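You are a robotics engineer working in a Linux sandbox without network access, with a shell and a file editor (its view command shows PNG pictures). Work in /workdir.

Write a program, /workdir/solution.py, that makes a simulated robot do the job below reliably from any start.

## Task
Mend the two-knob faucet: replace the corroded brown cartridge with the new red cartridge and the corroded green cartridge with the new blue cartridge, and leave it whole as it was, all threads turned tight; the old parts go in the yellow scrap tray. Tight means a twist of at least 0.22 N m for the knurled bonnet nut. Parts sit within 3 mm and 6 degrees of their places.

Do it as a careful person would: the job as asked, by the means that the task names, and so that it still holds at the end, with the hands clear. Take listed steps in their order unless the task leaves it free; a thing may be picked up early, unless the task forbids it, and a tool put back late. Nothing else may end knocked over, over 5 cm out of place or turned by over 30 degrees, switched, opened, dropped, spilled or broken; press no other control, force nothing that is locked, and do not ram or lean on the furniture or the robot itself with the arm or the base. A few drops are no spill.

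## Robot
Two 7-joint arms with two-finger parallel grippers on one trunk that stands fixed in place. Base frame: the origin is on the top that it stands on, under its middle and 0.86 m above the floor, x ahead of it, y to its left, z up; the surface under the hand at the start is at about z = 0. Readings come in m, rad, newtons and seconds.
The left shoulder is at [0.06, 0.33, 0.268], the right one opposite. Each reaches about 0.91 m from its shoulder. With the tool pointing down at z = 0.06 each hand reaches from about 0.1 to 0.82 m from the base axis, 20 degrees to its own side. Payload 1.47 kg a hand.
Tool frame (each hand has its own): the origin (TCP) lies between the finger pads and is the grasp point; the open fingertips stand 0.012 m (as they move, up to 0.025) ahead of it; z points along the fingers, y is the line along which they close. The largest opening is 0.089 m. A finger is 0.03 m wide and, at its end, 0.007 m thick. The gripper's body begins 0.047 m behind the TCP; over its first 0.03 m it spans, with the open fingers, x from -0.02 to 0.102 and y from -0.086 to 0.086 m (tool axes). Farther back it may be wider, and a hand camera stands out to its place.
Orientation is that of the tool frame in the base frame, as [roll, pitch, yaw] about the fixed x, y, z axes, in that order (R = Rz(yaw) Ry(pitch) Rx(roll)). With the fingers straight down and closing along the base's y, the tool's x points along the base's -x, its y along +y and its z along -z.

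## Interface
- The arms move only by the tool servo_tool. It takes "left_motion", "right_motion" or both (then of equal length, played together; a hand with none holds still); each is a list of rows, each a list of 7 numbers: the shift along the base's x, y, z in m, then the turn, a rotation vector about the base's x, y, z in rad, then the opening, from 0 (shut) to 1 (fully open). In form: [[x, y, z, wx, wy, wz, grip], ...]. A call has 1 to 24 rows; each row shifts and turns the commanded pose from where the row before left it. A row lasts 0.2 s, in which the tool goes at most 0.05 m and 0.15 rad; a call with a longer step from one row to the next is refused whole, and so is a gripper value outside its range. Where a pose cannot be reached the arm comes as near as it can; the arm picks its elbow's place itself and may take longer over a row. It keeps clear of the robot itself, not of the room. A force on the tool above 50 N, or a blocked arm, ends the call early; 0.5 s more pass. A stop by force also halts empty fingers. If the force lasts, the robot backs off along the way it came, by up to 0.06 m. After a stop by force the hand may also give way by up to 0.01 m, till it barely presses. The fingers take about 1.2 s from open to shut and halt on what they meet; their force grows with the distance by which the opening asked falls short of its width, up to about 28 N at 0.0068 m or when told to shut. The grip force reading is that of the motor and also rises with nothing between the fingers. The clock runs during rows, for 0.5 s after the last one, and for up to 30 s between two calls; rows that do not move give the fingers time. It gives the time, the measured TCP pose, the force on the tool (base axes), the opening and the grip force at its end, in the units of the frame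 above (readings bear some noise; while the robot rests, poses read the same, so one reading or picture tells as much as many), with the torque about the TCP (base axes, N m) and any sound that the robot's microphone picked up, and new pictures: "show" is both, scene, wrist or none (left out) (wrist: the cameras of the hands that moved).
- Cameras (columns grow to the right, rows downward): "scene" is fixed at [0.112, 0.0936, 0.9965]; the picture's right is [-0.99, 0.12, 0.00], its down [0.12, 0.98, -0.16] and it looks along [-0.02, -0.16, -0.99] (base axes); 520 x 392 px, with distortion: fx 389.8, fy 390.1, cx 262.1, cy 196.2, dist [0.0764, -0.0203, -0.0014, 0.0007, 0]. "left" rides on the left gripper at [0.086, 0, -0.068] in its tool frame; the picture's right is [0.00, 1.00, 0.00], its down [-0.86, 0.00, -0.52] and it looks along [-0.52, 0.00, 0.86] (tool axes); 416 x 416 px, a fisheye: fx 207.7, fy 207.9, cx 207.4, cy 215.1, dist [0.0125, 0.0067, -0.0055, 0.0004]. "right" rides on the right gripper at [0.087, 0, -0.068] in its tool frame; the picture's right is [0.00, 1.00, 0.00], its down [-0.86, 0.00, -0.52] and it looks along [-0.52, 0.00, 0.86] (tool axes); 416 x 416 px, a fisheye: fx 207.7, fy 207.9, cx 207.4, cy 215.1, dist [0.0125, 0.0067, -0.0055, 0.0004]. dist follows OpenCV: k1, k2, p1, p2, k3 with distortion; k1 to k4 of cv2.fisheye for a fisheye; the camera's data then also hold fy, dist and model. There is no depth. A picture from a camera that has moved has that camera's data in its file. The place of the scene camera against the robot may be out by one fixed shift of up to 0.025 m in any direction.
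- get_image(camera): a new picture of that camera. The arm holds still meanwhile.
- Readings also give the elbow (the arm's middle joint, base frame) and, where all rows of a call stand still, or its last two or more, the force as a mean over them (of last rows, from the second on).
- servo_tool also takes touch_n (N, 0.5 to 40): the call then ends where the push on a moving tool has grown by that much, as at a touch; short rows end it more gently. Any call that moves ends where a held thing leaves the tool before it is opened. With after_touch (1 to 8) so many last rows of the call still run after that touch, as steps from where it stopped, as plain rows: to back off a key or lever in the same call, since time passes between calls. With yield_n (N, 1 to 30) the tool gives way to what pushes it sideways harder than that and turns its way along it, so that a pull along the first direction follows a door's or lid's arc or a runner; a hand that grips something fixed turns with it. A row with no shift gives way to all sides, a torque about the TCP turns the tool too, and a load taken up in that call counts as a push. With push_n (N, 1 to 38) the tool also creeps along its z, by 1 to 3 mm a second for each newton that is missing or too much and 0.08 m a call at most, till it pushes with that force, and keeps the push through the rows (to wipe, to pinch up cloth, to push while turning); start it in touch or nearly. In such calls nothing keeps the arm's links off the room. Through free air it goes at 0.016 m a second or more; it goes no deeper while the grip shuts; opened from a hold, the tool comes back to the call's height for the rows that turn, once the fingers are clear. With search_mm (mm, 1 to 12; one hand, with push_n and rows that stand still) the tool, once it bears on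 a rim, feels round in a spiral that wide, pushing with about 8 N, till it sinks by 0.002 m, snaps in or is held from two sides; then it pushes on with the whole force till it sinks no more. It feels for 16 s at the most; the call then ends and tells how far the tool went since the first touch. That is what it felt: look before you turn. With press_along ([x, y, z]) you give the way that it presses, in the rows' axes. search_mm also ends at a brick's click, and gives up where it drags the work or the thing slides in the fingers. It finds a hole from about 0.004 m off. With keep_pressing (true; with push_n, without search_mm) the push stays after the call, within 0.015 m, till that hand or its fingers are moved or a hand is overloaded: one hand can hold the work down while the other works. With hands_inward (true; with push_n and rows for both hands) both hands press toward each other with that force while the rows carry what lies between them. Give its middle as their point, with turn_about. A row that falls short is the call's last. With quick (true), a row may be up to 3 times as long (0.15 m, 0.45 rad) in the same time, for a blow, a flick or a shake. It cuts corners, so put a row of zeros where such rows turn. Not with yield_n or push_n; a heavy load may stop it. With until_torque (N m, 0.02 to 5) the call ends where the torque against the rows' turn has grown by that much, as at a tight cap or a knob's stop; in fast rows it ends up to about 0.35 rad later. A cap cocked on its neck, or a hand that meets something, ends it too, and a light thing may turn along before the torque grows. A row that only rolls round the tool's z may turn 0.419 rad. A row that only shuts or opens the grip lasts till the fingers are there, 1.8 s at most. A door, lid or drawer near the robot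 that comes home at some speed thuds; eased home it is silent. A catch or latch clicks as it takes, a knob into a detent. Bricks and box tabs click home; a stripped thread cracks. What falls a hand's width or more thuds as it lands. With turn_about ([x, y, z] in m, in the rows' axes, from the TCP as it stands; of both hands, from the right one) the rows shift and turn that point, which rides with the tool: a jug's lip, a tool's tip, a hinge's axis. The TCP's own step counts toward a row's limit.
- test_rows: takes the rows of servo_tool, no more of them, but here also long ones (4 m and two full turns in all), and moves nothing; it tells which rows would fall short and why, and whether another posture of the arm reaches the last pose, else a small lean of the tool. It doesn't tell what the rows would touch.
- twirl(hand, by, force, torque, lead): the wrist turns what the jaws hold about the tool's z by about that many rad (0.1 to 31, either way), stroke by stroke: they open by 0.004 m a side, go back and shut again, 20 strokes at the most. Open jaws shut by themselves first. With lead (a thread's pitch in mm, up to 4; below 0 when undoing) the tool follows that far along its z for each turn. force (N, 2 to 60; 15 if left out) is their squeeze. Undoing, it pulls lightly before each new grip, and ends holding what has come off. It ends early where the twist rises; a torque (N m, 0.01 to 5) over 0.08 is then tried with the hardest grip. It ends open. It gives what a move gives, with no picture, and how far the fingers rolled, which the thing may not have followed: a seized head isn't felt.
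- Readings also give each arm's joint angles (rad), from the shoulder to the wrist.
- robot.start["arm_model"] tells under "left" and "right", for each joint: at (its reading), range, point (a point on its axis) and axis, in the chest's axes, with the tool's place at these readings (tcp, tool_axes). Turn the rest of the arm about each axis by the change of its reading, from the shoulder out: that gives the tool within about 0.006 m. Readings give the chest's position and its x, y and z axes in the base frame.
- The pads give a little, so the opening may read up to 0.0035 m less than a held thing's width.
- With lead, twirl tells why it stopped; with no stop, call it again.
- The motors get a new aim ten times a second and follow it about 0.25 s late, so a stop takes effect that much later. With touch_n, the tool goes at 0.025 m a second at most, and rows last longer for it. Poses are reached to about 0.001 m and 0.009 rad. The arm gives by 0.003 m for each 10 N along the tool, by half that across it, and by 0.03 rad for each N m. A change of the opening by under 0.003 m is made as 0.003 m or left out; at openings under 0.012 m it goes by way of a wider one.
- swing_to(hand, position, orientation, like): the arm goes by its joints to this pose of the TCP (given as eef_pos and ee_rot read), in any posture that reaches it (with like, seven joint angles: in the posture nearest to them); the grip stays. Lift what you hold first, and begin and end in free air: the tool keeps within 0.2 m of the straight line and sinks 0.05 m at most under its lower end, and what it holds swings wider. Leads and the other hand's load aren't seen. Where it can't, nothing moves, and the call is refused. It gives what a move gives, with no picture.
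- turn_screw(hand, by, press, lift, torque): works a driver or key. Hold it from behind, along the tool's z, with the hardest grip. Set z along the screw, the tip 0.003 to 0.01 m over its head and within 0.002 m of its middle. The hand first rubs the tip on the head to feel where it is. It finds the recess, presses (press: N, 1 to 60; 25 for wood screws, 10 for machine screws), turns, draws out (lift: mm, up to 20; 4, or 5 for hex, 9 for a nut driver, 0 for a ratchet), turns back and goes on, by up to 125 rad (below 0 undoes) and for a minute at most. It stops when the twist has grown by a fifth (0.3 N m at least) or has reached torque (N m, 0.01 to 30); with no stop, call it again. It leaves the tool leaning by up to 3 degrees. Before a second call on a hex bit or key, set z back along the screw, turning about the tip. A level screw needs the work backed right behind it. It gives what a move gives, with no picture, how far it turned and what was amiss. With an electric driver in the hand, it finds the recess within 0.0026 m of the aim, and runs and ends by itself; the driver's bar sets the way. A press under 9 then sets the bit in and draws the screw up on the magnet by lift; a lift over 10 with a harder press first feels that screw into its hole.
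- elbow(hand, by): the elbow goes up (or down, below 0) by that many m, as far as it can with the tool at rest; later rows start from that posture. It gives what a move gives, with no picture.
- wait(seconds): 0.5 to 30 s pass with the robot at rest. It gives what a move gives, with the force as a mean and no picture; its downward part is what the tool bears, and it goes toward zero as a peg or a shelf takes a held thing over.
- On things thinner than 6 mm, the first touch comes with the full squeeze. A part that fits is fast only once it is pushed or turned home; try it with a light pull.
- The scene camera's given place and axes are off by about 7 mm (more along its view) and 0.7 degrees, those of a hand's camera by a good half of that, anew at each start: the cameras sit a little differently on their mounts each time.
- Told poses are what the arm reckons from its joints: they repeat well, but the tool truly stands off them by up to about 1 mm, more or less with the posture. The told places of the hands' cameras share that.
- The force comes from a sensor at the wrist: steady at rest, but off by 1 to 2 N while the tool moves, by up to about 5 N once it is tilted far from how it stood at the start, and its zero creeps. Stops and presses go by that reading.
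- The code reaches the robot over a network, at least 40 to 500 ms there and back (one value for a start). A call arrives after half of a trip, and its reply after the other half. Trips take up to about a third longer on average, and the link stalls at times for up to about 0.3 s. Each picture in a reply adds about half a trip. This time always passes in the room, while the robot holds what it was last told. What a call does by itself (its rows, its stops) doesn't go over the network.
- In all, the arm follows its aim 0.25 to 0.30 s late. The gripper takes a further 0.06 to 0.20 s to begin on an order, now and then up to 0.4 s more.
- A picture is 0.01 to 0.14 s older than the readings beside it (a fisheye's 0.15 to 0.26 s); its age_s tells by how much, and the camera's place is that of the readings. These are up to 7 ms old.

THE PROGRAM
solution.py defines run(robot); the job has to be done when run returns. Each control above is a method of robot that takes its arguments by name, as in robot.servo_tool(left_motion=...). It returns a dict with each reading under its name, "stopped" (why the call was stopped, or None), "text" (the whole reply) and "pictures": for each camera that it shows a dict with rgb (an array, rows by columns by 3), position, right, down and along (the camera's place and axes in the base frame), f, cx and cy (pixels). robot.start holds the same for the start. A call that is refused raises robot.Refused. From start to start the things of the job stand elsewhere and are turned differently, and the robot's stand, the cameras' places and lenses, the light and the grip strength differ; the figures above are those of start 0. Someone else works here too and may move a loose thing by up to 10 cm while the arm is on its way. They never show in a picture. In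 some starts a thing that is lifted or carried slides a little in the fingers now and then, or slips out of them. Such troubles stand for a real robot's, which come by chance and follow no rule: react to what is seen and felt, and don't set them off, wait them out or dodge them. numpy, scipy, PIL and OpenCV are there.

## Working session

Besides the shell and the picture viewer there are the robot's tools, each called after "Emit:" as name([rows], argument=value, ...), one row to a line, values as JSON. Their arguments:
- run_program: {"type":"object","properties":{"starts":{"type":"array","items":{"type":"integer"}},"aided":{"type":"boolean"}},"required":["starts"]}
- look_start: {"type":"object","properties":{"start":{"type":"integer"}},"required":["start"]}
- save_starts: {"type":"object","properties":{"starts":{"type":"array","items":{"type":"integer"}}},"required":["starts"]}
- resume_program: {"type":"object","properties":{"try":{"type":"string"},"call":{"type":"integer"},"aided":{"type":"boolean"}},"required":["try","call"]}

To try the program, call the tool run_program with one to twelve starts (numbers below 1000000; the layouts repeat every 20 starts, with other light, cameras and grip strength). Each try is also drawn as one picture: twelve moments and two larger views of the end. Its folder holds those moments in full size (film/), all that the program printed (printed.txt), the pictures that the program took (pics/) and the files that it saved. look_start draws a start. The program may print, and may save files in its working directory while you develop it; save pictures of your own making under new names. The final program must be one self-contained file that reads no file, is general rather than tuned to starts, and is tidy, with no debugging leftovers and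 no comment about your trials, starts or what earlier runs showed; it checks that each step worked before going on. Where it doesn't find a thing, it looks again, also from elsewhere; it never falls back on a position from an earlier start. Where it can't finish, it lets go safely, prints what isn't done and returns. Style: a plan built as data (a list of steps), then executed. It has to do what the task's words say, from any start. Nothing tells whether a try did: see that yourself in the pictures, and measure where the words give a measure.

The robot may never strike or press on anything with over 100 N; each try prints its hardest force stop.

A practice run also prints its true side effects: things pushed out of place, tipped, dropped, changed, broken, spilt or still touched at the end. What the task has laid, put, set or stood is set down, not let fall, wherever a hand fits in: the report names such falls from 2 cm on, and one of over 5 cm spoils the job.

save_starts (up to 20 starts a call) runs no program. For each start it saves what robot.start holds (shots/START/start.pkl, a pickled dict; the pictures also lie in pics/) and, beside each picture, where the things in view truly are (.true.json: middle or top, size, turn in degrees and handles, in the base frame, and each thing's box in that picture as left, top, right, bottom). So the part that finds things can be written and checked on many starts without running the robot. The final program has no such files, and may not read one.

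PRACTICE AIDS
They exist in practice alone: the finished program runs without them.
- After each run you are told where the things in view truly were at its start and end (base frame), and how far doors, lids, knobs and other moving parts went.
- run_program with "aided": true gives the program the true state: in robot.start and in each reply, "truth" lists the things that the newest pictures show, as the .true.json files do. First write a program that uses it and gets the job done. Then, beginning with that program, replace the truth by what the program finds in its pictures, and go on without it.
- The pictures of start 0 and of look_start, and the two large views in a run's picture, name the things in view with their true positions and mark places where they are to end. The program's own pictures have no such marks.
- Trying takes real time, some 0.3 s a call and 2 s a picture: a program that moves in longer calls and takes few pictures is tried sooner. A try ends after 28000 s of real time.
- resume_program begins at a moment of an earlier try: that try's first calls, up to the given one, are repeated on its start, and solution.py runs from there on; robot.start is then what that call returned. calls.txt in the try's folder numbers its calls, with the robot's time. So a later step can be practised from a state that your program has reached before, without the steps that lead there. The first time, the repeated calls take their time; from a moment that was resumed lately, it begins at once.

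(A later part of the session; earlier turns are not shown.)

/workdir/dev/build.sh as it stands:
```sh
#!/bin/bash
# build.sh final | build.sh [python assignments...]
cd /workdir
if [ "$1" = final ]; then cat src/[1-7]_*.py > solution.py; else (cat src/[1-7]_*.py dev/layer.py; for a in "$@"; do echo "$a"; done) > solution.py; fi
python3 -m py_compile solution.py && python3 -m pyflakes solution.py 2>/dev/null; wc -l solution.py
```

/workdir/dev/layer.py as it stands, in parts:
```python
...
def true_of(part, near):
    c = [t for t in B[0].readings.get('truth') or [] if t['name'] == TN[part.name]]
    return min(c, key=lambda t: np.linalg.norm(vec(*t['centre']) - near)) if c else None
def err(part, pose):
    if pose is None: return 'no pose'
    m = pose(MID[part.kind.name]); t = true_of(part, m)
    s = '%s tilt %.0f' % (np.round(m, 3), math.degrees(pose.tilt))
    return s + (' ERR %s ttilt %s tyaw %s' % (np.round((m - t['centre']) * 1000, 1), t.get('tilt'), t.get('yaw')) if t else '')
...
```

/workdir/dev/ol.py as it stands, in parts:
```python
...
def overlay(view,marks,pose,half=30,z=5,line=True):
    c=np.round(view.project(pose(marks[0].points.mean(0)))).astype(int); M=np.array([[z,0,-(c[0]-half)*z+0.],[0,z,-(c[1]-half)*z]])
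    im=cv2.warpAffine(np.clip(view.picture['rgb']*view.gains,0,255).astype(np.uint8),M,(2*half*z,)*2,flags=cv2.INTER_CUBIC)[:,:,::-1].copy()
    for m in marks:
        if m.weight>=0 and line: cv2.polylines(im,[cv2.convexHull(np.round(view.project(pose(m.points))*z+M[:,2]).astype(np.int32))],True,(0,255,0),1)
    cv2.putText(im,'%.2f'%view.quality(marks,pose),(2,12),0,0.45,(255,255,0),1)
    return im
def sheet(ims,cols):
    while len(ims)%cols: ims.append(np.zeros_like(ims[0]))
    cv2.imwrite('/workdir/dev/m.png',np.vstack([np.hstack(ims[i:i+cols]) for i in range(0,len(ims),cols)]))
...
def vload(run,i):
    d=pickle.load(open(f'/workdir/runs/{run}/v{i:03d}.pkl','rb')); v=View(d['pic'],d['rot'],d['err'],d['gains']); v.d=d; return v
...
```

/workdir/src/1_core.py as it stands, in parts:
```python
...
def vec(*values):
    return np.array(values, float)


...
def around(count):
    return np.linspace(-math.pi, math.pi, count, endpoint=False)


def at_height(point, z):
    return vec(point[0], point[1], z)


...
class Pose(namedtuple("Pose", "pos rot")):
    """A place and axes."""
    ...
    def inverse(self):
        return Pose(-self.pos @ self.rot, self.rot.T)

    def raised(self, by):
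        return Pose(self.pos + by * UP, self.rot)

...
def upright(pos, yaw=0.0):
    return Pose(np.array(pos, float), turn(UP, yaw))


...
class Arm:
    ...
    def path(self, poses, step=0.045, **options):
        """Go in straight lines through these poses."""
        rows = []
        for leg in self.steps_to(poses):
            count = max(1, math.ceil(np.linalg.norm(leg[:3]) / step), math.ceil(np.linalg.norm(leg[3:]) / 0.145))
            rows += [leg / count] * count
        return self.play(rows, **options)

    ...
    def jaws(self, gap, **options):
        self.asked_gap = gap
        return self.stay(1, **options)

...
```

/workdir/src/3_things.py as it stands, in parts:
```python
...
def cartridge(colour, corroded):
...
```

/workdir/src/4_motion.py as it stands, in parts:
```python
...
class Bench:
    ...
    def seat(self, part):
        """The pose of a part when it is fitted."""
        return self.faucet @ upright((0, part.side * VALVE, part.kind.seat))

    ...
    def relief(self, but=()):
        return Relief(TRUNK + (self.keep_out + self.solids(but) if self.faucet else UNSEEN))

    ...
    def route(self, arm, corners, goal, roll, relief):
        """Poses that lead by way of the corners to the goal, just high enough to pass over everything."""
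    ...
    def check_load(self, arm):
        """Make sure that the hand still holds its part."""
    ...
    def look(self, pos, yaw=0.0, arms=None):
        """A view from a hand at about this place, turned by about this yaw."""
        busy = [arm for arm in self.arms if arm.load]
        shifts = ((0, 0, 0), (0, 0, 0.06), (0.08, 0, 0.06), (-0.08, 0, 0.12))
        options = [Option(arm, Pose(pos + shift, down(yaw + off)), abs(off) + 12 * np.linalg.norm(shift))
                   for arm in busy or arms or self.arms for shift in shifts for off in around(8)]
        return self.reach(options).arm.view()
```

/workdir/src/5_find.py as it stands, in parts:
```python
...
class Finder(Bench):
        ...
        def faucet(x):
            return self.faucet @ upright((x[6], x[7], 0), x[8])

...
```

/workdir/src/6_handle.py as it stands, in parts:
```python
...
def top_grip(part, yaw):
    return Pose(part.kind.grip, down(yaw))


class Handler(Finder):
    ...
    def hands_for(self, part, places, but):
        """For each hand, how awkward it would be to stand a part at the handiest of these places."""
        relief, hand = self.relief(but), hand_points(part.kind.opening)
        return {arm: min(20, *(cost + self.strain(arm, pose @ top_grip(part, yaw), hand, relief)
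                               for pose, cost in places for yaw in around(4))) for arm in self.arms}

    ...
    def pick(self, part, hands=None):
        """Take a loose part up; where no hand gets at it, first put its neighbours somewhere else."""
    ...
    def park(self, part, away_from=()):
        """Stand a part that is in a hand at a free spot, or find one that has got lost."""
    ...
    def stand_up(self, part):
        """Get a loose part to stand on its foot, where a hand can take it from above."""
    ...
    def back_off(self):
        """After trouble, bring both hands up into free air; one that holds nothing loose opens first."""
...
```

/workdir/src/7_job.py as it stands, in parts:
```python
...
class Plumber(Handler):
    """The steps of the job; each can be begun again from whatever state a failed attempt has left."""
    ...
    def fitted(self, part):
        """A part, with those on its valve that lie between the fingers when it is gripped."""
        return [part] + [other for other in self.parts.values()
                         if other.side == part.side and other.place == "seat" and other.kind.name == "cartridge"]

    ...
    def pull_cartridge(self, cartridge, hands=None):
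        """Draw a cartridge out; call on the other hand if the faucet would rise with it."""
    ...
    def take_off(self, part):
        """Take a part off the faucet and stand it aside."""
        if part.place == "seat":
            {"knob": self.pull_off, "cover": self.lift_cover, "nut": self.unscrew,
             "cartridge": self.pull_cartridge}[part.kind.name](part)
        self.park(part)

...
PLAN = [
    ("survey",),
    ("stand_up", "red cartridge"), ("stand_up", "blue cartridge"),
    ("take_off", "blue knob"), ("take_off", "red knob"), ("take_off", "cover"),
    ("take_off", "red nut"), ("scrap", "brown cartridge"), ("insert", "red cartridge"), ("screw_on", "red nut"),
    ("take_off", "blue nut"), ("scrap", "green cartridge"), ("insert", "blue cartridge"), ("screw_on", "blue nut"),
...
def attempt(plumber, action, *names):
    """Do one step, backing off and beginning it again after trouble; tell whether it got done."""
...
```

Emit:
resume_program(try="031_start45", call=666, aided=true)

```text
start 45: the program ran to its end; ended at 1134 s after 159 calls; force stops 1, the hardest at 52 N; side effects: none; picture: runs/032_start45/film.png
truly, at the start (base frame, m): new red cartridge middle [0.243, -0.296, 0.01], turned 8.0 degrees; new blue cartridge middle [0.22, -0.14, 0.042], turned -144.0 degrees; chrome spout cover middle [0.251, 0.02, 0.096], turned -90.0 degrees; red faucet knob middle [0.285, 0.071, 0.106], turned -90.0 degrees; blue faucet knob middle [0.285, -0.031, 0.106], turned -90.0 degrees; scrap top [0.161, 0.01, 0.016], turned 6.0 degrees; brush washer key middle [0.41, -0.12, 0.038], slid to -0.0 (shut 0.0, open 0.003); shaker cradle middle [0.455, 0.048, 0.049], turned to -0.0 degrees (shut 0.0, open 8.0); shaker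 start key middle [0.41, 0.065, 0.035], slid to -0.0 (shut 0.0, open 0.003); brush washer middle [0.463, -0.14, 0.073], turned -90.0 degrees; faucet body middle [0.285, 0.02, 0.045], turned -90.0 degrees; rechargeable battery middle [0.486, 0.004, 0.058], turned 0.0 degrees; brush washer plug middle [0.676, 0.16, 0.192], turned -90.0 degrees; battery charger plug middle [0.676, 0.22, 0.192], turned -90.0 degrees; toothbrush dock plug middle [0.676, -0.24, 0.192], turned -90.0 degrees; polish shaker middle [0.448, 0.04, 0.03], turned -90.0 degrees
truly, at the end (base frame, m): new red cartridge middle [0.286, 0.07, 0.082], turned -8.0 degrees; new blue cartridge middle [0.221, -0.14, 0.042], turned -144.0 degrees; chrome spout cover middle [0.074, -0.132, 0.052], turned -90.0 degrees; knurled bonnet nut middle [0.286, 0.071, 0.075], turned 124.0 degrees; knurled bonnet nut middle [0.193, 0.121, 0.021], turned 19.0 degrees; red faucet knob middle [0.29, 0.168, 0.028], turned -103.0 degrees; blue faucet knob middle [0.308, -0.15, 0.028], turned -90.0 degrees; corroded brown cartridge middle [0.164, 0.002, 0.046], turned -120.0 degrees; corroded green cartridge middle [0.132, 0.019, 0.046], turned 6.0 degrees; scrap top [0.162, 0.01, 0.016], turned 5.0 degrees; yellow scrap tray middle [0.162, 0.01, 0.023], turned 5.0 degrees; faucet repair board middle [0.246, 0.02, 0.02], turned -90.0 degrees; faucet body middle [0.286, 0.02, 0.045], turned -90.0 degrees; filling jug middle [0.257, 0.679, 0.063], turned 100.0 degrees; shaker start key middle [0.41, 0.065, 0.035], slid to -0.0 (shut 0.0, open 0.003); wax warmer lid middle [0.5, 0.64, 0.12], turned to -0.0 degrees (shut 0.0, open 105.0)
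truly, parts that move: brush washer key slides from 0 (shut) to 3 (open) mm: -0 at the start, -0 to -0 on the way, -0 at the end; shaker cradle turns from 0 (shut) to 8 (open) degrees: -0 at the start, -0 to -0 on the way, -0 at the end; shaker start key slides from 0 (shut) to 3 (open) mm: -0 at the start, -0 to -0 on the way, -0 at the end; charger switch turns from 0 (shut) to 50 (open) degrees: -0 at the start, -0 to -0 on the way, -0 at the end; flosser switch turns from 0 (shut) to 50 (open) degrees: -0 at the start, -0 to -0 on the way, -0 at the end; nail lamp timer key slides from 0 (shut) to 3 (open) mm: -0 at the start, -0 to -0 on the way, -0 at the end; wax warmer lid turns from 0 (shut) to 105 (open) degrees: -0 at the start, -0 to -0 on the way, -0 at the end; wax warmer dial turns from 0 (shut) to 200 (open) degrees: 0 at the start, 0 to 0 on the way, 0 at the end
scrap green cartridge: the green cartridge slid down to a thinner part
The faucet is mended.
```

```bash
cd /workdir && W=900 dev/L 032_start45 "pull_off" | grep -v "view\|> \(park\|lower\)" | sed -n '10,75p'
```

```text
       #713 l t988 1 [0.288 0.0728 0.1245] j7 1.37 F [-0.3, -0.5, 0.2] Tz 0.01 g 0.022 
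     #715 r t994 24 [0.2854 -0.0723 0.1678] j7 1.36 F [-0.3, -0.7, 0.1] Tz 0.01 g 0.0308 
     #716 r t995 3 [0.288 -0.0288 0.1531] j7 1.70 F [-0.5, -0.2, 0.0] Tz 0.01 g 0.0308 
       #717 r t996 1 [0.2882 -0.0291 0.1533] j7 1.70 F [-0.3, 0.0, -0.1] Tz 0.0 g 0.0308 
       #718 r t997 1 [0.2867 -0.031 0.1519] j7 1.70 F [-0.5, 0.1, 0.2] Tz 0.01 g 0.0308 
       #719 r t1000 1 {'touch_n': 5} [0.287 -0.0307 0.1066] j7 1.68 F [-0.5, 0.0, 0.3] Tz 0.0 g 0.0308 
       #720 r t1000 1 [0.2869 -0.0307 0.1068] j7 1.68 F [-0.6, 0.0, 0.3] Tz 0.01 g 0.0308 
     #721 l t1002 1 {'touch_n': 3} [0.2886 0.0728 0.1115] j7 1.33 F [-0.2, -0.1, 1.3] Tz 0.0 g 0.022 TOUCH 
     #722 l t1003 1 [0.2887 0.0728 0.1114] j7 1.33 F [-0.9, 0.1, 3.1] Tz 0.0 g 0.022 
     #723 l t1004 1 [0.2887 0.0727 0.1113] j7 1.34 F [-1.2, 2.0, 8.1] Tz -0.01 g 0.022 
     #724 l t1004 1 [0.2888 0.0727 0.1113] j7 1.34 F [-2.1, 2.6, 10.9] Tz -0.02 g 0.022 
     #725 l t1005 1 [0.289 0.0727 0.1112] j7 1.34 F [-4.0, 3.5, 16.3] Tz 0.0 g 0.0224 
     #726 r t1007 1 [0.2864 -0.0308 0.107] j7 1.68 F [-2.7, -0.3, 0.1] Tz 0.01 g 0.0148 
    > draw right 
       #747 r SLIDE 0.048 42 [0.2864 -0.0308 0.107] -> [0.2873 -0.0228 0.1603] g 0.008 107:-9/4(16) 108:-10/1(17) 111:-11/1(19) 112:-14/1(19) 115:-15/0(19) 123:0/1(3)!(right hand): the held thing left the tool[] 123:-5/1(2) 126:-7/1(3) 132:3/1(2) 132:-1/3(2) 132:-6/1(2) 134:-9/2(3) 136:-12/2(4) 138:-13/3(5) 139:-14/3(6) 142:-15/1(6) 146:-13/1(6) 147:-15/0(6) 150:-14/0(6) 153:-13/0(6) 160:-0/0(2)
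       TROUBLE the green cartridge slid down to a thinner part
     #748 l t1029 6 [0.2893 0.2236 0.2174] j7 1.24 F [-0.1, -0.1, 0.5] Tz 0.0 g 0.022 
     TROUBLE the green cartridge slid down to a thinner part
   TROUBLE the green cartridge slid down to a thinner part
> back_off 
   #760 r SLIDE 0.03 20 [0.2865 -0.0234 0.159] -> [0.2845 -0.0235 0.1896] g 0.008 163:-0/1 165:-0/0 168:-0/0 170:-0/0 173:-0/1 175:-0/0 178:-0/0 180:0/0 183:-0/1 186:-0/1 188:-0/0 190:-0/0
   #761 r t1041 1 [0.2851 -0.0234 0.1802] j7 1.74 F [-0.1, -0.3, -0.1] Tz 0.01 g 0.008 
> scrap green cartridge
     #763 l t1048 24 [0.2617 0.5432 0.295] j7 -1.74 F [-0.3, -0.1, 0.4] Tz 0.0 g 0.0883 
     #764 l t1049 3 [0.2596 0.5705 0.2996] j7 -2.00 F [-0.1, -0.4, 0.4] Tz 0.0 g 0.0883 
     #765 r t1051 elbow 1 {'hand': 'right', 'by': 0.13517504559265897} [0.2853 -0.0238 0.1802] j7 2.32 F [-0.4, 0.0, -0.1] Tz 0.01 g 0.008 
     #767 r t1053 5 [0.2992 -0.1 0.1085] j7 2.14 F [-0.4, 0.0, 0.3] Tz 0.02 g 0.008 
    > set_down right 
       #768 r t1054 3 {'touch_n': 2.5} [0.2997 -0.0991 0.0886] j7 2.16 F [0.0, 0.0, 0.7] Tz 0.02 g 0.008 TOUCH 
       #769 r t1056 1 [0.2996 -0.0991 0.0886] j7 2.16 F [-0.3, -0.1, 0.1] Tz 0.02 g 0.0308 
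       #770 r t1057 3 [0.2996 -0.0995 0.1337] j7 2.12 F [-0.1, 0.3, 0.3] Tz 0.0 g 0.0308 
    > confirm right green cartridge
    < confirm (False, 'q -0.18', '[0.3 -0.099 0.042] tilt 0 ERR [0.7 6.2 0.] tt 0 ty -90.0')
    > locate green cartridge
       #774 r t1064 24 [0.2993 -0.0997 0.1687] j7 -0.68 F [-0.4, 0.3, -0.1] Tz 0.0 g 0.0308 
       #775 r t1065 2 [0.2997 -0.0996 0.1698] j7 -0.80 F [-0.2, -0.2, -0.4] Tz 0.01 g 0.0308 
       #779 r t1070 14 [0.2995 -0.0999 0.1693] j7 -2.31 F [-0.6, -0.5, 0.1] Tz 0.0 g 0.0308 
       #783 r t1077 24 [0.2994 -0.0997 0.169] j7 0.59 F [-0.6, 0.0, 0.0] Tz 0.01 g 0.0308 
       #784 r t1080 13 [0.2993 -0.0997 0.1692] j7 2.06 F [-0.1, 0.0, 0.0] Tz 0.01 g 0.0308 
      > ranked green cartridge 
      < ranked [('0.30', '[0.299 -0.106 0.042] tilt 0 ERR [0.1 -0.5 0.] tt 0 ty -90.0')]
    < locate [0.299 -0.106 0.042] tilt 0 ERR [0.1 -0.5 0.] tt 0 ty -90.0
  > stand_up green cartridge
  > pick green cartridge 
    > take_up green cartridge 
       #788 r t1084 3 [0.2994 -0.1066 0.1119] j7 2.09 F [-0.3, -0.5, 0.1] Tz 0.0 g 0.0308 
      > confirm right green cartridge
      < confirm (False, 'q -0.17', '[0.299 -0.106 0.042] tilt 0 ERR [0.1 -0.5 0.] tt 0 ty -90.0')
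      > locate green cartridge
         #792 r t1091 24 [0.2992 -0.106 0.1695] j7 -0.69 F [-0.1, -0.1, -0.1] Tz 0.01 g 0.0308 
         #793 r t1092 2 [0.2988 -0.1064 0.1694] j7 -0.81 F [-0.5, -0.4, 0.2] Tz 0.0 g 0.0308 
         #797 r t1097 14 [0.2989 -0.107 0.1695] j7 -2.32 F [-0.4, 0.0, -0.2] Tz 0.01 g 0.0308 
         #801 r t1104 24 [0.2987 -0.1069 0.1698] j7 0.56 F [-0.4, -0.1, -0.1] Tz 0.01 g 0.0308 
         #802 r t1107 13 [0.2992 -0.1066 0.1694] j7 2.02 F [-0.4, -0.5, -0.3] Tz 0.01 g 0.0308 
        > ranked green cartridge 
        < ranked [('0.30', '[0.299 -0.106 0.042] tilt 0 ERR [0.4 -0.7 -0.] tt 0 ty -90.0')]
      < locate [0.299 -0.106 0.042] tilt 0 ERR [0.4 -0.7 -0.] tt 0 ty -90.0
       #806 r t1110 3 [0.2988 -0.1064 0.1123] j7 2.07 F [-0.3, -0.6, 0.3] Tz 0.01 g 0.0308 
      > confirm right green cartridge
      < confirm (False, 'q -0.19', '[0.299 -0.106 0.042] tilt 0 ERR [0.4 -0.7 -0.] tt 0 ty -90.0')
         #809 r t1113 1 [0.2989 -0.1063 0.1127] j7 2.07 F [-0.4, -0.5, 0.1] Tz 0.01 g 0.0308 
         #810 r t1114 1 [0.2996 -0.106 0.1115] j7 2.07 F [-0.6, -0.3, 0.2] Tz 0.01 g 0.0308 
         #811 r t1114 1 [0.2997 -0.1059 0.1124] j7 2.08 F [-0.3, -0.2, -0.1] Tz 0.01 g 0.0308 
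         #812 r t1117 1 {'touch_n': 5} [0.2995 -0.106 0.0683] j7 2.14 F [-0.6, -0.2, 0.1] Tz 0.01 g 0.0308 
         #813 r t1118 1 [0.2993 -0.1062 0.0671] j7 2.14 F [-0.6, -0.1, 0.0] Tz 0.01 g 0.0308 
         #814 r t1119 1 [0.2987 -0.1051 0.0671] j7 2.13 F [-0.6, -0.3, 0.2] Tz 0.01 g 0.0308 
```

```bash
cd /workdir && grep -n "view" runs/032_start45/log.txt | tail -14 | tr '\n' ' '; cat > /tmp/t.py <<'EOF'
exec(open('/workdir/dev/ol.py').read())
run='032_start45'
n=len(glob.glob(f'/workdir/runs/{run}/v*.pkl'))
ims=[]
k=cartridge('green',True)
pose=upright((0.299,-0.1055,0.012))
for i in range(n-10,n-1):
    v=vload(run,i); ims.append(overlay(v,k.marks,pose,half=45,z=3))
sheet(ims,5)
EOF
python3 /tmp/t.py
```

```text
8:     view 2  27:       view 3  29:       view 4  70:       view 5  75:       view 6  77:       view 7  80:       view 8  90:         view 9  95:         view 10  97:         view 11  100:         view 12  106:         view 13  119:     view 14 HELD green cartridge [0.132 0.02  0.127] tilt 0 ERR [ 1.4  0.2 -0.5] ttilt 0 tyaw 6.0 126:     view 15  
```

View /workdir/dev/m.png

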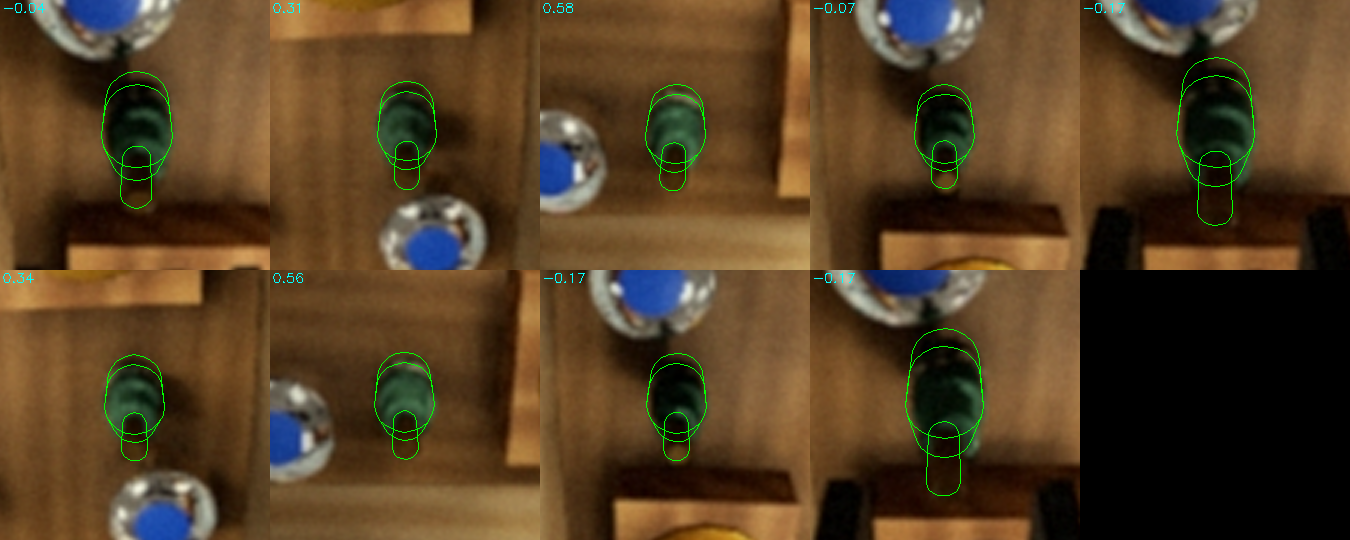

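```bash
cd /workdir && grep "=====" runs/031_start53/log.txt | tail -4; dev/build.sh "RESUME='/workdir/runs/031_start53/state14.pkl'"
```

```text
===== ('insert', 'blue cartridge') calls 736 t 1022.0 real 23:11:03
===== ('screw_on', 'blue nut') calls 798 t 1087.0 real 23:12:52
===== ('fit_cover', 'cover') calls 863 t 1185.1 real 23:15:59
===== ('withdraw',) calls 2009 t 3077.1 real 23:56:44
1681 solution.py
```

Emit:
resume_program(try="031_start53", call=863, aided=true)

```text
start 53: the program ran to its end; ended at 1463 s after 200 calls; force stops 0; side effects: none; picture: runs/033_start53/film.png
truly, at the start (base frame, m): new red cartridge middle [0.306, -0.247, 0.042], turned -84.0 degrees; new blue cartridge middle [0.199, -0.141, 0.042], turned 99.0 degrees; chrome spout cover middle [0.301, -0.03, 0.096], turned -90.0 degrees; red faucet knob middle [0.335, 0.021, 0.106], turned -90.0 degrees; blue faucet knob middle [0.335, -0.081, 0.106], turned -90.0 degrees; scrap top [0.345, 0.178, 0.016], turned -90.0 degrees; yellow scrap tray middle [0.345, 0.178, 0.023], turned -90.0 degrees; brush washer key middle [0.46, -0.17, 0.038], slid to -0.0 (shut 0.0, open 0.003); faucet body middle [0.335, -0.03, 0.045], turned -90.0 degrees; shaker start key middle [0.46, 0.015, 0.035], slid to -0.0 (shut 0.0, open 0.003); charger switch middle [0.515, 0.19, 0.027], turned to -0.0 degrees (shut 0.0, open 50.0); shaker cradle middle [0.505, -0.002, 0.049], turned to -0.0 degrees (shut 0.0, open 8.0); brush washer middle [0.513, -0.19, 0.073], turned -90.0 degrees; battery charger middle [0.543, 0.15, 0.024], turned -90.0 degrees; rechargeable battery middle [0.536, -0.046, 0.058], turned 0.0 degrees; faucet repair board middle [0.295, -0.03, 0.02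], turned -90.0 degrees
truly, at the end (base frame, m): new red cartridge middle [0.337, 0.021, 0.082], turned -81.0 degrees; new blue cartridge middle [0.336, -0.081, 0.082], turned 98.0 degrees; chrome spout cover middle [0.302, -0.031, 0.096], turned -90.0 degrees; red faucet knob middle [0.337, 0.021, 0.106], turned -90.0 degrees; blue faucet knob middle [0.336, -0.081, 0.106], turned -92.0 degrees; corroded brown cartridge middle [0.356, 0.151, 0.046], turned -59.0 degrees; corroded green cartridge middle [0.336, 0.201, 0.046], turned -68.0 degrees; scrap top [0.347, 0.178, 0.016], turned -90.0 degrees; filling jug middle [0.307, 0.629, 0.063], turned 100.0 degrees; beaker middle [0.26, -0.52, 0.043], turned 0.0 degrees; flosser wand middle [0.471, -0.54, 0.126], turned -90.0 degrees; gel nail swatch middle [0.272, 0.43, 0.004], turned 0.0 degrees; wax warmer dial middle [0.458, 0.59, 0.034], turned to 0.0 degrees (shut 0.0, open 200.0); wax warmer lid middle [0.55, 0.59, 0.12], turned to -0.0 degrees (shut 0.0, open 105.0); gel nail swatch middle [0.272, 0.37, 0.004], turned 0.0 degrees; flosser switch middle [0.492, -0.485, 0.038], turned to -0.0 degrees (shut 0.0, open 50.0)
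truly, parts that move: brush washer key slides from 0 (shut) to 3 (open) mm: -0 at the start, -0 to -0 on the way, -0 at the end; shaker start key slides from 0 (shut) to 3 (open) mm: -0 at the start, -0 to -0 on the way, -0 at the end; charger switch turns from 0 (shut) to 50 (open) degrees: -0 at the start, -0 to -0 on the way, -0 at the end; shaker cradle turns from 0 (shut) to 8 (open) degrees: -0 at the start, -0 to -0 on the way, -0 at the end; flosser switch turns from 0 (shut) to 50 (open) degrees: -0 at the start, -0 to -0 on the way, -0 at the end; nail lamp timer key slides from 0 (shut) to 3 (open) mm: -0 at the start, -0 to -0 on the way, -0 at the end; wax warmer dial turns from 0 (shut) to 200 (open) degrees: 0 at the start, 0 to 0 on the way, 0 at the end; wax warmer lid turns from 0 (shut) to 105 (open) degrees: -0 at the start, -0 to -0 on the way, -0 at the end
fit_cover cover: the cover slipped out of the fingers
The faucet is mended.
```

```bash
cd /workdir && W=210 dev/L 033_start53 | sed -n '1,/fit_knob/p' | grep -v "view [0-9]* *$\|> \(park\|lower\|ranked\|confirm\|stand\)" | head -120
```

```text
===== ('fit_cover', 'cover') calls 863 t 1185.1 real 02:22:56
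> fit_cover cover
  > take_off cover
  > bring cover 
    > sight_faucet 
       #865 r t1187 5 [0.3565 0.0307 0.1893] j7 -2.26 F [-0.3, 0.2, 0.4] Tz 0.0 g 0.0525 
       #869 r t1190 5 [0.3562 -0.0896 0.1897] j7 -2.51 F [-0.2, -0.1, 0.8] Tz 0.0 g 0.0525 
    < sight_faucet [0.337 -0.031 0. ] yaw -0.006 ERR [0. -1.] ty -90.0
    > pick cover 
      > take_up cover 
         #872 r t1192 1 [0.3563 -0.0892 0.1895] j7 -2.50 F [-0.1, -0.1, 0.6] Tz 0.0 g 0.0455 
         #874 r t1195 6 [0.3475 -0.2102 0.1475] j7 -2.75 F [-0.2, -0.1, 1.0] Tz 0.0 g 0.0455 
        < confirm (True, 'q 0.16', '[0.328 -0.212 0.064] tilt 0 ERR [1.7 -0.3 0.] tt 0 ty -90.0')
           #877 r t1197 1 [0.3497 -0.2125 0.1476] j7 -2.75 F [0.0, -0.1, 0.6] Tz 0.0 g 0.0455 
           #878 r t1198 1 [0.3496 -0.2125 0.1476] j7 -2.75 F [0.0, 0.0, 0.7] Tz 0.01 g 0.0455 
           #879 r t1199 1 [0.3497 -0.2124 0.1488] j7 -2.75 F [-0.3, -0.1, 0.6] Tz 0.0 g 0.0455 
           #880 r t1201 1 {'touch_n': 5} [0.3497 -0.212 0.1036] j7 -2.75 F [-0.1, -0.2, 0.7] Tz 0.0 g 0.0455 
           #881 r t1202 1 [0.3496 -0.2121 0.1034] j7 -2.75 F [-0.4, -0.2, 0.8] Tz 0.0 g 0.0455 
         #882 r t1203 1 [0.3496 -0.2121 0.1034] j7 -2.75 F [-0.2, 0.0, 0.8] Tz 0.04 g 0.0206 
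         #883 r t1205 3 [0.3495 -0.2122 0.1235] j7 -2.75 F [-0.2, -0.1, -1.5] Tz -0.01 g 0.0206 
     #885 r t1206 8 [0.3407 -0.1489 0.2151] j7 -2.60 F [-0.2, -0.2, 0.6] Tz -0.01 g 0.0 the held thing left the tool 
     TROUBLE the cover slipped out of the fingers
   TROUBLE the cover slipped out of the fingers
> back_off 
> fit_cover cover
  > take_off cover
      > locate cover
         #887 r t1210 14 [0.3529 -0.1487 0.2411] j7 -1.11 F [-0.4, -0.1, 0.6] Tz -0.01 g 0.0889 
         #891 r t1215 14 [0.3529 -0.1486 0.2404] j7 -2.61 F [-0.2, -0.2, 0.7] Tz 0.0 g 0.0889 
         #895 r t1222 24 [0.3529 -0.1493 0.2405] j7 0.24 F [0.0, -0.2, 0.6] Tz 0.0 g 0.0889 
         #896 r t1225 13 [0.353 -0.1491 0.2402] j7 1.65 F [-0.2, -0.1, 0.8] Tz 0.0 g 0.0889 
        < ranked [('0.31', '[0.307 -0.209 0.064] tilt 0 ERR [0.1 0.8 17.] tt 41 ty -88.0')]
         #900 r t1240 24 [0.3414 -0.2083 0.2408] j7 -1.21 F [-0.3, -0.3, 0.8] Tz 0.0 g 0.0889 
         #901 r t1241 1 [0.3413 -0.2083 0.2404] j7 -1.21 F [-0.3, -0.4, 0.8] Tz -0.01 g 0.0889 
         #905 r t1245 9 [0.3414 -0.2085 0.2404] j7 -1.94 F [-0.1, -0.1, 0.6] Tz 0.0 g 0.0889 
         #909 r t1252 24 [0.3413 -0.2083 0.2409] j7 0.79 F [-0.4, -0.2, 0.8] Tz -0.01 g 0.0889 
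         #910 r t1254 7 [0.3412 -0.2084 0.2403] j7 1.49 F [0.0, -0.1, 0.9] Tz -0.01 g 0.0889 
        < ranked [('0.46', '[0.307 -0.211 0.05] tilt 38 ERR [-0.3 -1.1 2.7] tt 41 ty -88.0'), ('0.28', '[0.304 -0.211 0.064] tilt 0 ERR [-2.8 -1.1 17.] ttilt 41 tyaw -88.0')]
      < locate [0.307 -0.211 0.05] tilt 38 ERR [-0.3 -1.1 2.7] tt 41 ty -88.0
  > bring cover 
      > pick cover
        > take_up cover 
           #913 r t1263 1 [0.3413 -0.2085 0.2402] j7 1.49 F [-0.1, -0.2, 0.8] Tz -0.01 g 0.0448 
           #915 r t1268 24 [0.316 -0.2106 0.1776] j7 -1.15 F [-0.3, 0.1, 0.7] Tz 0.0 g 0.0448 
           #916 r t1272 14 [0.3014 -0.2116 0.1397] j7 -2.66 F [-0.3, 0.2, 0.9] Tz 0.0 g 0.0448 
          < confirm (True, 'q 0.55', '[0.309 -0.212 0.05] tilt 38 ERR [2.2 -1.8 2.7] tt 41 ty -88.0')
             #919 r t1274 1 [0.3047 -0.2131 0.14 ] j7 -2.68 F [-0.2, -0.2, 0.6] Tz -0.01 g 0.0448 
             #920 r t1275 1 [0.3027 -0.2132 0.1384] j7 -2.68 F [-0.3, 0.0, 0.7] Tz 0.0 g 0.0448 
             #921 r t1276 1 [0.3027 -0.2116 0.14 ] j7 -2.69 F [-0.4, -0.2, 0.7] Tz 0.0 g 0.0448 
             #922 r t1278 1 {'touch_n': 5} [0.3024 -0.2119 0.0944] j7 -2.69 F [-0.2, -0.2, 0.6] Tz 0.0 g 0.0448 
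             #923 r t1279 1 [0.3033 -0.2119 0.0945] j7 -2.68 F [-0.1, 0.1, 1.0] Tz 0.01 g 0.0448 
             #924 r t1280 1 [0.3023 -0.2119 0.0931] j7 -2.69 F [-0.2, 0.0, 0.7] Tz -0.01 g 0.0448 
           #925 r t1282 1 [0.3022 -0.2128 0.0933] j7 -2.70 F [0.0, -0.3, 0.8] Tz -0.01 g 0.0206 
           #926 r t1283 3 [0.3019 -0.2127 0.1137] j7 -2.69 F [-0.1, -0.2, -1.9] Tz -0.01 g 0.0206 
         #928 r t1287 15 [0.1241 0.0993 0.1152] j7 -2.40 F [-0.2, -0.3, -1.2] Tz -0.03 g 0.0206 
        > set_down right 
           #929 r t1289 3 {'touch_n': 2.5} [0.124 0.0997 0.0921] j7 -2.43 F [-0.4, -0.3, -1.2] Tz -0.02 g 0.0206 TOUCH 
           #930 r t1290 1 [0.1245 0.0997 0.092] j7 -2.43 F [-0.2, -0.5, 1.1] Tz -0.04 g 0.0451 
           #931 r t1292 3 [0.1246 0.0991 0.1373] j7 -2.37 F [-0.2, -0.5, 1.0] Tz -0.05 g 0.0451 
        < confirm (True, 'q 0.36', '[0.108 0.099 0.052] tilt 0 ERR [3. -1.4 0.] tt 0 ty -90.0')
    > sight_faucet 
       #935 r t1296 9 [0.3583 0.0293 0.1904] j7 -2.26 F [-0.2, -0.2, 0.6] Tz 0.0 g 0.0451 
       #939 r t1299 5 [0.3573 -0.0915 0.1903] j7 -2.44 F [0.1, -0.1, 0.6] Tz 0.0 g 0.0451 
    < sight_faucet [0.3372 -0.0311 0. ] yaw -0.005 ERR [0.2 -1.1] ty -90.0
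    > pick cover 
      > take_up cover 
         #943 r t1303 10 [0.1303 0.0993 0.1355] j7 -1.73 F [-0.3, -0.1, 0.8] Tz 0.0 g 0.0451 
        < confirm (True, 'q 0.72', '[0.106 0.099 0.052] tilt 0 ERR [1. -0.7 0.] tt 0 ty -90.0')
           #946 r t1305 1 [0.1287 0.0992 0.1356] j7 -1.73 F [0.1, -0.1, 0.8] Tz 0.0 g 0.0451 
           #947 r t1306 1 [0.1277 0.0991 0.1367] j7 -1.73 F [-0.2, -0.2, 0.9] Tz -0.01 g 0.0451 
           #948 r t1307 1 [0.1291 0.0991 0.1354] j7 -1.73 F [-0.3, 0.0, 0.6] Tz 0.0 g 0.0451 
           #949 r t1309 2 {'touch_n': 5} [0.1282 0.0997 0.0907] j7 -1.69 F [-0.3, -0.1, 1.0] Tz -0.01 g 0.0451 
           #950 r t1310 1 [0.1281 0.0995 0.0905] j7 -1.69 F [-0.2, 0.0, 0.9] Tz 0.0 g 0.0451 
           #951 r t1311 1 [0.1277 0.0994 0.0917] j7 -1.67 F [-0.4, -0.3, 0.9] Tz 0.0 g 0.0455 
         #952 r t1313 1 [0.1276 0.0994 0.0917] j7 -1.68 F [-0.2, 0.2, 1.0] Tz -0.01 g 0.0206 
         #953 r t1314 3 [0.1282 0.0991 0.1113] j7 -1.70 F [-0.1, -0.1, -1.7] Tz -0.01 g 0.0206 
     #955 r t1317 10 [0.3254 -0.0315 0.2178] j7 -2.30 F [-0.2, 0.0, -1.4] Tz -0.01 g 0.0206 
   view 15 HELD cover [0.304 -0.031 0.178] tilt 0 ERR [1.5 -0.3 0.2] tt 0 ty -90.0
   FAUCET [0.3372 -0.0311 0. ] yaw -0.005 ERR [0.2 -1.1] ty -90.0
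  > feel_in right 
     #958 r t1322 2 {'touch_n': 2.5} [0.3251 -0.0313 0.1354] j7 -2.29 F [-0.4, 0.1, -0.8] Tz -0.02 g 0.0206 TOUCH 
   #959 r t1323 1 {'touch_n': 4} [0.3247 -0.031 0.1359] j7 -2.29 F [0.4, 0.2, -1.5] Tz -0.05 g 0.0206 
   #960 r t1324 1 [0.3246 -0.031 0.1359] j7 -2.29 F [-0.4, -0.5, 1.2] Tz 0.0 g 0.0455 
   #961 r t1326 3 [0.3249 -0.0306 0.1816] j7 -2.29 F [0.3, 0.2, 0.6] Tz -0.01 g 0.0455 
===== ('fit_knob', 'red knob') calls 961 t 1325.8 real 02:25:39
```

```bash
cd /workdir && for r in runs/02[2-9]_* runs/03[01]_*; do p=$(sort $r/printed.txt | uniq -c | sort -rn | head -4 | tr -s ' ' | tr '\n' ';'); [ -n "$p" ] && echo "$(basename $r): $p" | cut -c1-260; done | grep -v ": 1 The faucet is mended.;$"
```

```text
022_start0:  2 stand_up red cartridge: no hand finds a way there; 1 Not done: stand_up red cartridge; stand_up blue cartridge;
023_start0:  1 Not done: stand_up red cartridge; stand_up blue cartridge;
024_start14:  1 The faucet is mended.;
025_start40:  3 check_scrap brown cartridge: no hand finds a way there; 1 stand_up red cartridge: the red cartridge slipped out of the fingers; 1 insert red cartridge: the red cartridge does not sit home; 1 check_scrap brown cartridge: the tray is not found;
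025_start41:  5 park blue cartridge: the blue cartridge did not come down on the surface; 4 insert blue cartridge: the blue cartridge did not come down on the surface; 1 screw_on red nut: the red nut is not where it was seen; 1 insert blue cartridge: the blue 
025_start42:  5 scrap green cartridge: no hand finds a way there; 1 Not done: scrap green cartridge; insert blue cartridge; screw_on blue nut; fit_cover cover; fit_knob red knob; fit_knob blue knob; check_scrap brown cartridge; check_scrap green cartridge; ins
025_start43:  5 scrap green cartridge: no hand finds a way there; 1 Not done: scrap green cartridge; insert blue cartridge; screw_on blue nut; fit_cover cover; fit_knob red knob; fit_knob blue knob; check_scrap brown cartridge; check_scrap green cartridge; ins
025_start44:  5 stand_up red cartridge: no hand finds a way there; 1 Not done: stand_up red cartridge; stand_up blue cartridge; take_off blue knob; take_off red knob; take_off cover; take_off red nut; scrap brown cartridge; insert red cartridge; screw_on red n
025_start45:  5 stand_up red cartridge: the red cartridge does not stay upright; 1 Not done: stand_up red cartridge; stand_up blue cartridge; take_off blue knob; take_off red knob; take_off cover; take_off red nut; scrap brown cartridge; insert red cartridge; 
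025_start49:  3 check_scrap brown cartridge: the tray is not found; 2 check_scrap brown cartridge: no hand finds a way there; 1 Not done: check_scrap brown cartridge; check_scrap green cartridge; inspect;
025_start52:  5 check_scrap brown cartridge: no hand finds a way there; 1 Not done: check_scrap brown cartridge; check_scrap green cartridge; inspect;
025_start56:  3 screw_on red nut: no hand finds a way there; 2 screw_on red nut: the red nut does not go onto its seat; 1 Not done: screw_on red nut; take_off blue nut; scrap green cartridge; insert blue cartridge; screw_on blue nut; fit_cover cover; fit_knob 
025_start57:  3 check_scrap brown cartridge: the tray is not found; 1 take_off cover: the cover slipped out of the fingers; 1 check_scrap brown cartridge: the brown cartridge is not found; 1 check_scrap brown cartridge: no hand finds a way there;
025_start58:  5 check_scrap brown cartridge: no hand finds a way there; 1 Not done: check_scrap brown cartridge; check_scrap green cartridge; inspect;
025_start59:  5 check_scrap brown cartridge: no hand finds a way there; 1 Not done: check_scrap brown cartridge; check_scrap green cartridge; inspect;
026_start41:  1 The faucet is mended.;
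027_start41:  1 The faucet is mended.;
028_start41:  7 withdraw : the right hand did not get through: out of reach; 7 insert blue cartridge: the right hand did not get through: out of reach; 1 Not done: insert blue cartridge; screw_on blue nut; fit_cover cover; fit_knob red knob; fit_knob blue knob
029_start41:  7 fit_cover cover: the cover is not where it was seen; 1 Not done: fit_cover cover; fit_knob red knob; fit_knob blue knob; sight_faucet; withdraw;
030_start41:  1 The faucet is mended.;
031_start42:  1 The faucet is mended.;
031_start43:  1 scrap green cartridge: the green cartridge did not come down on the surface; 1 fit_knob red knob: the jaws did not close on the red knob; 1 The faucet is mended.;
031_start44:  1 The faucet is mended.;
031_start45:  1 take_off red knob: the red knob slipped out of the fingers; 1 scrap green cartridge: the green cartridge slipped out of the fingers; 1 The faucet is mended.;
031_start46:  1 The faucet is mended.;
031_start47:  7 take_off red nut: no hand finds a way there; 1 take_off cover: the cover is not found; 1 Not done: take_off red nut; scrap brown cartridge; insert red cartridge; screw_on red nut; take_off blue nut; scrap green cartridge; insert blue cartridge;
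031_start48:  1 The faucet is mended.;
031_start50:  7 take_off red nut: no hand finds a way there; 3 take_off cover: the cover is not found; 1 Not done: take_off red nut; scrap brown cartridge; insert red cartridge; screw_on red nut; take_off blue nut; scrap green cartridge; insert blue cartridge;
031_start51:  1 The faucet is mended.;
031_start53:  5 fit_cover cover: the cover is not found; 1 fit_cover cover: the fingers met something on their way round the cover; 1 fit_cover cover: the cover slipped out of the fingers; 1 Not done: fit_cover cover; fit_knob red knob; fit_knob blue knob; sig
031_start54:  1 The faucet is mended.;
031_start56:  1 The faucet is mended.;
```

```bash
cd /workdir && cat > dev/drop.py <<'EOF'
import random
def drop(self, part):
    rng = random.Random(NCALL[0])
    hover = {'knob': 0.036, 'nut': 0.062, 'cartridge': 0.04, 'cover': 0.082}[part.kind.name]
    places = [(self.seat(part) @ upright((0, 0, 0), yaw), 0) for yaw in (around(12) if part.kind.name != 'cover' else [0])]
    arm = self.pick(part, self.hands_for(part, places, but=self.fitted(part)))
    goal = Pose((self.seat(part) @ top_grip(part, 0)).raised(hover).pos, arm.aim.rot)
    poses = self.route(arm, [], goal, 0, self.relief())
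    arm.path(poses[:max(2, round(rng.uniform(0.3, 1.0) * len(poses)))])
    where = arm.pose @ arm.load_pose
    arm.jaws(part.kind.opening); arm.jaws(0)
    with suppress(Trouble): self.check_load(arm)
    self.back_off()
    self.look(at_height(where.pos, 0.3))
    t = true_of(part, where.pos)
    print('DROP', part.name, 'from', np.round(self.faucet.inverse()(where.pos), 3), part.place, '->', t and (np.round(self.faucet.inverse()(vec(*t['centre'])), 3), t.get('tilt')))
def regain(self, part):
    t0 = self.readings['time']
    if part.place == 'seat': self.take_off(part)
    self.stand_up(part)
    self.pick(part); self.park(part)
    print('  regained', part.name, 'in %.0f s' % (self.readings['time'] - t0), err(part, part.pose))
def unseat(self, old):
    if old.place == 'seat': self.pull_cartridge(old)
    self.park(old)
Plumber.drop, Plumber.regain, Plumber.unseat = drop, regain, unseat
def _run(robot):
    p = Plumber(robot); lost = set()
    for step in PLAN:
        if step[-1] in lost: continue
        if not attempt(p, *step):
            print('FAILED', step); lost.add(step[-1])
            if step[0] not in ('drop', 'regain'): return
            attempt(p, 'withdraw')
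ATTEMPTS = 3
DROPS = lambda *names: [(a, n) for n in names for a in ('drop', 'regain')]
EOF
dev/build.sh "$(cat dev/drop.py)" "STEPS=PLAN[:7]+[('unseat','brown cartridge')]+DROPS('red knob','red nut','brown cartridge','red cartridge','blue knob','red nut','red knob','brown cartridge','blue knob','red nut')"
```

```text
1717 solution.py
```

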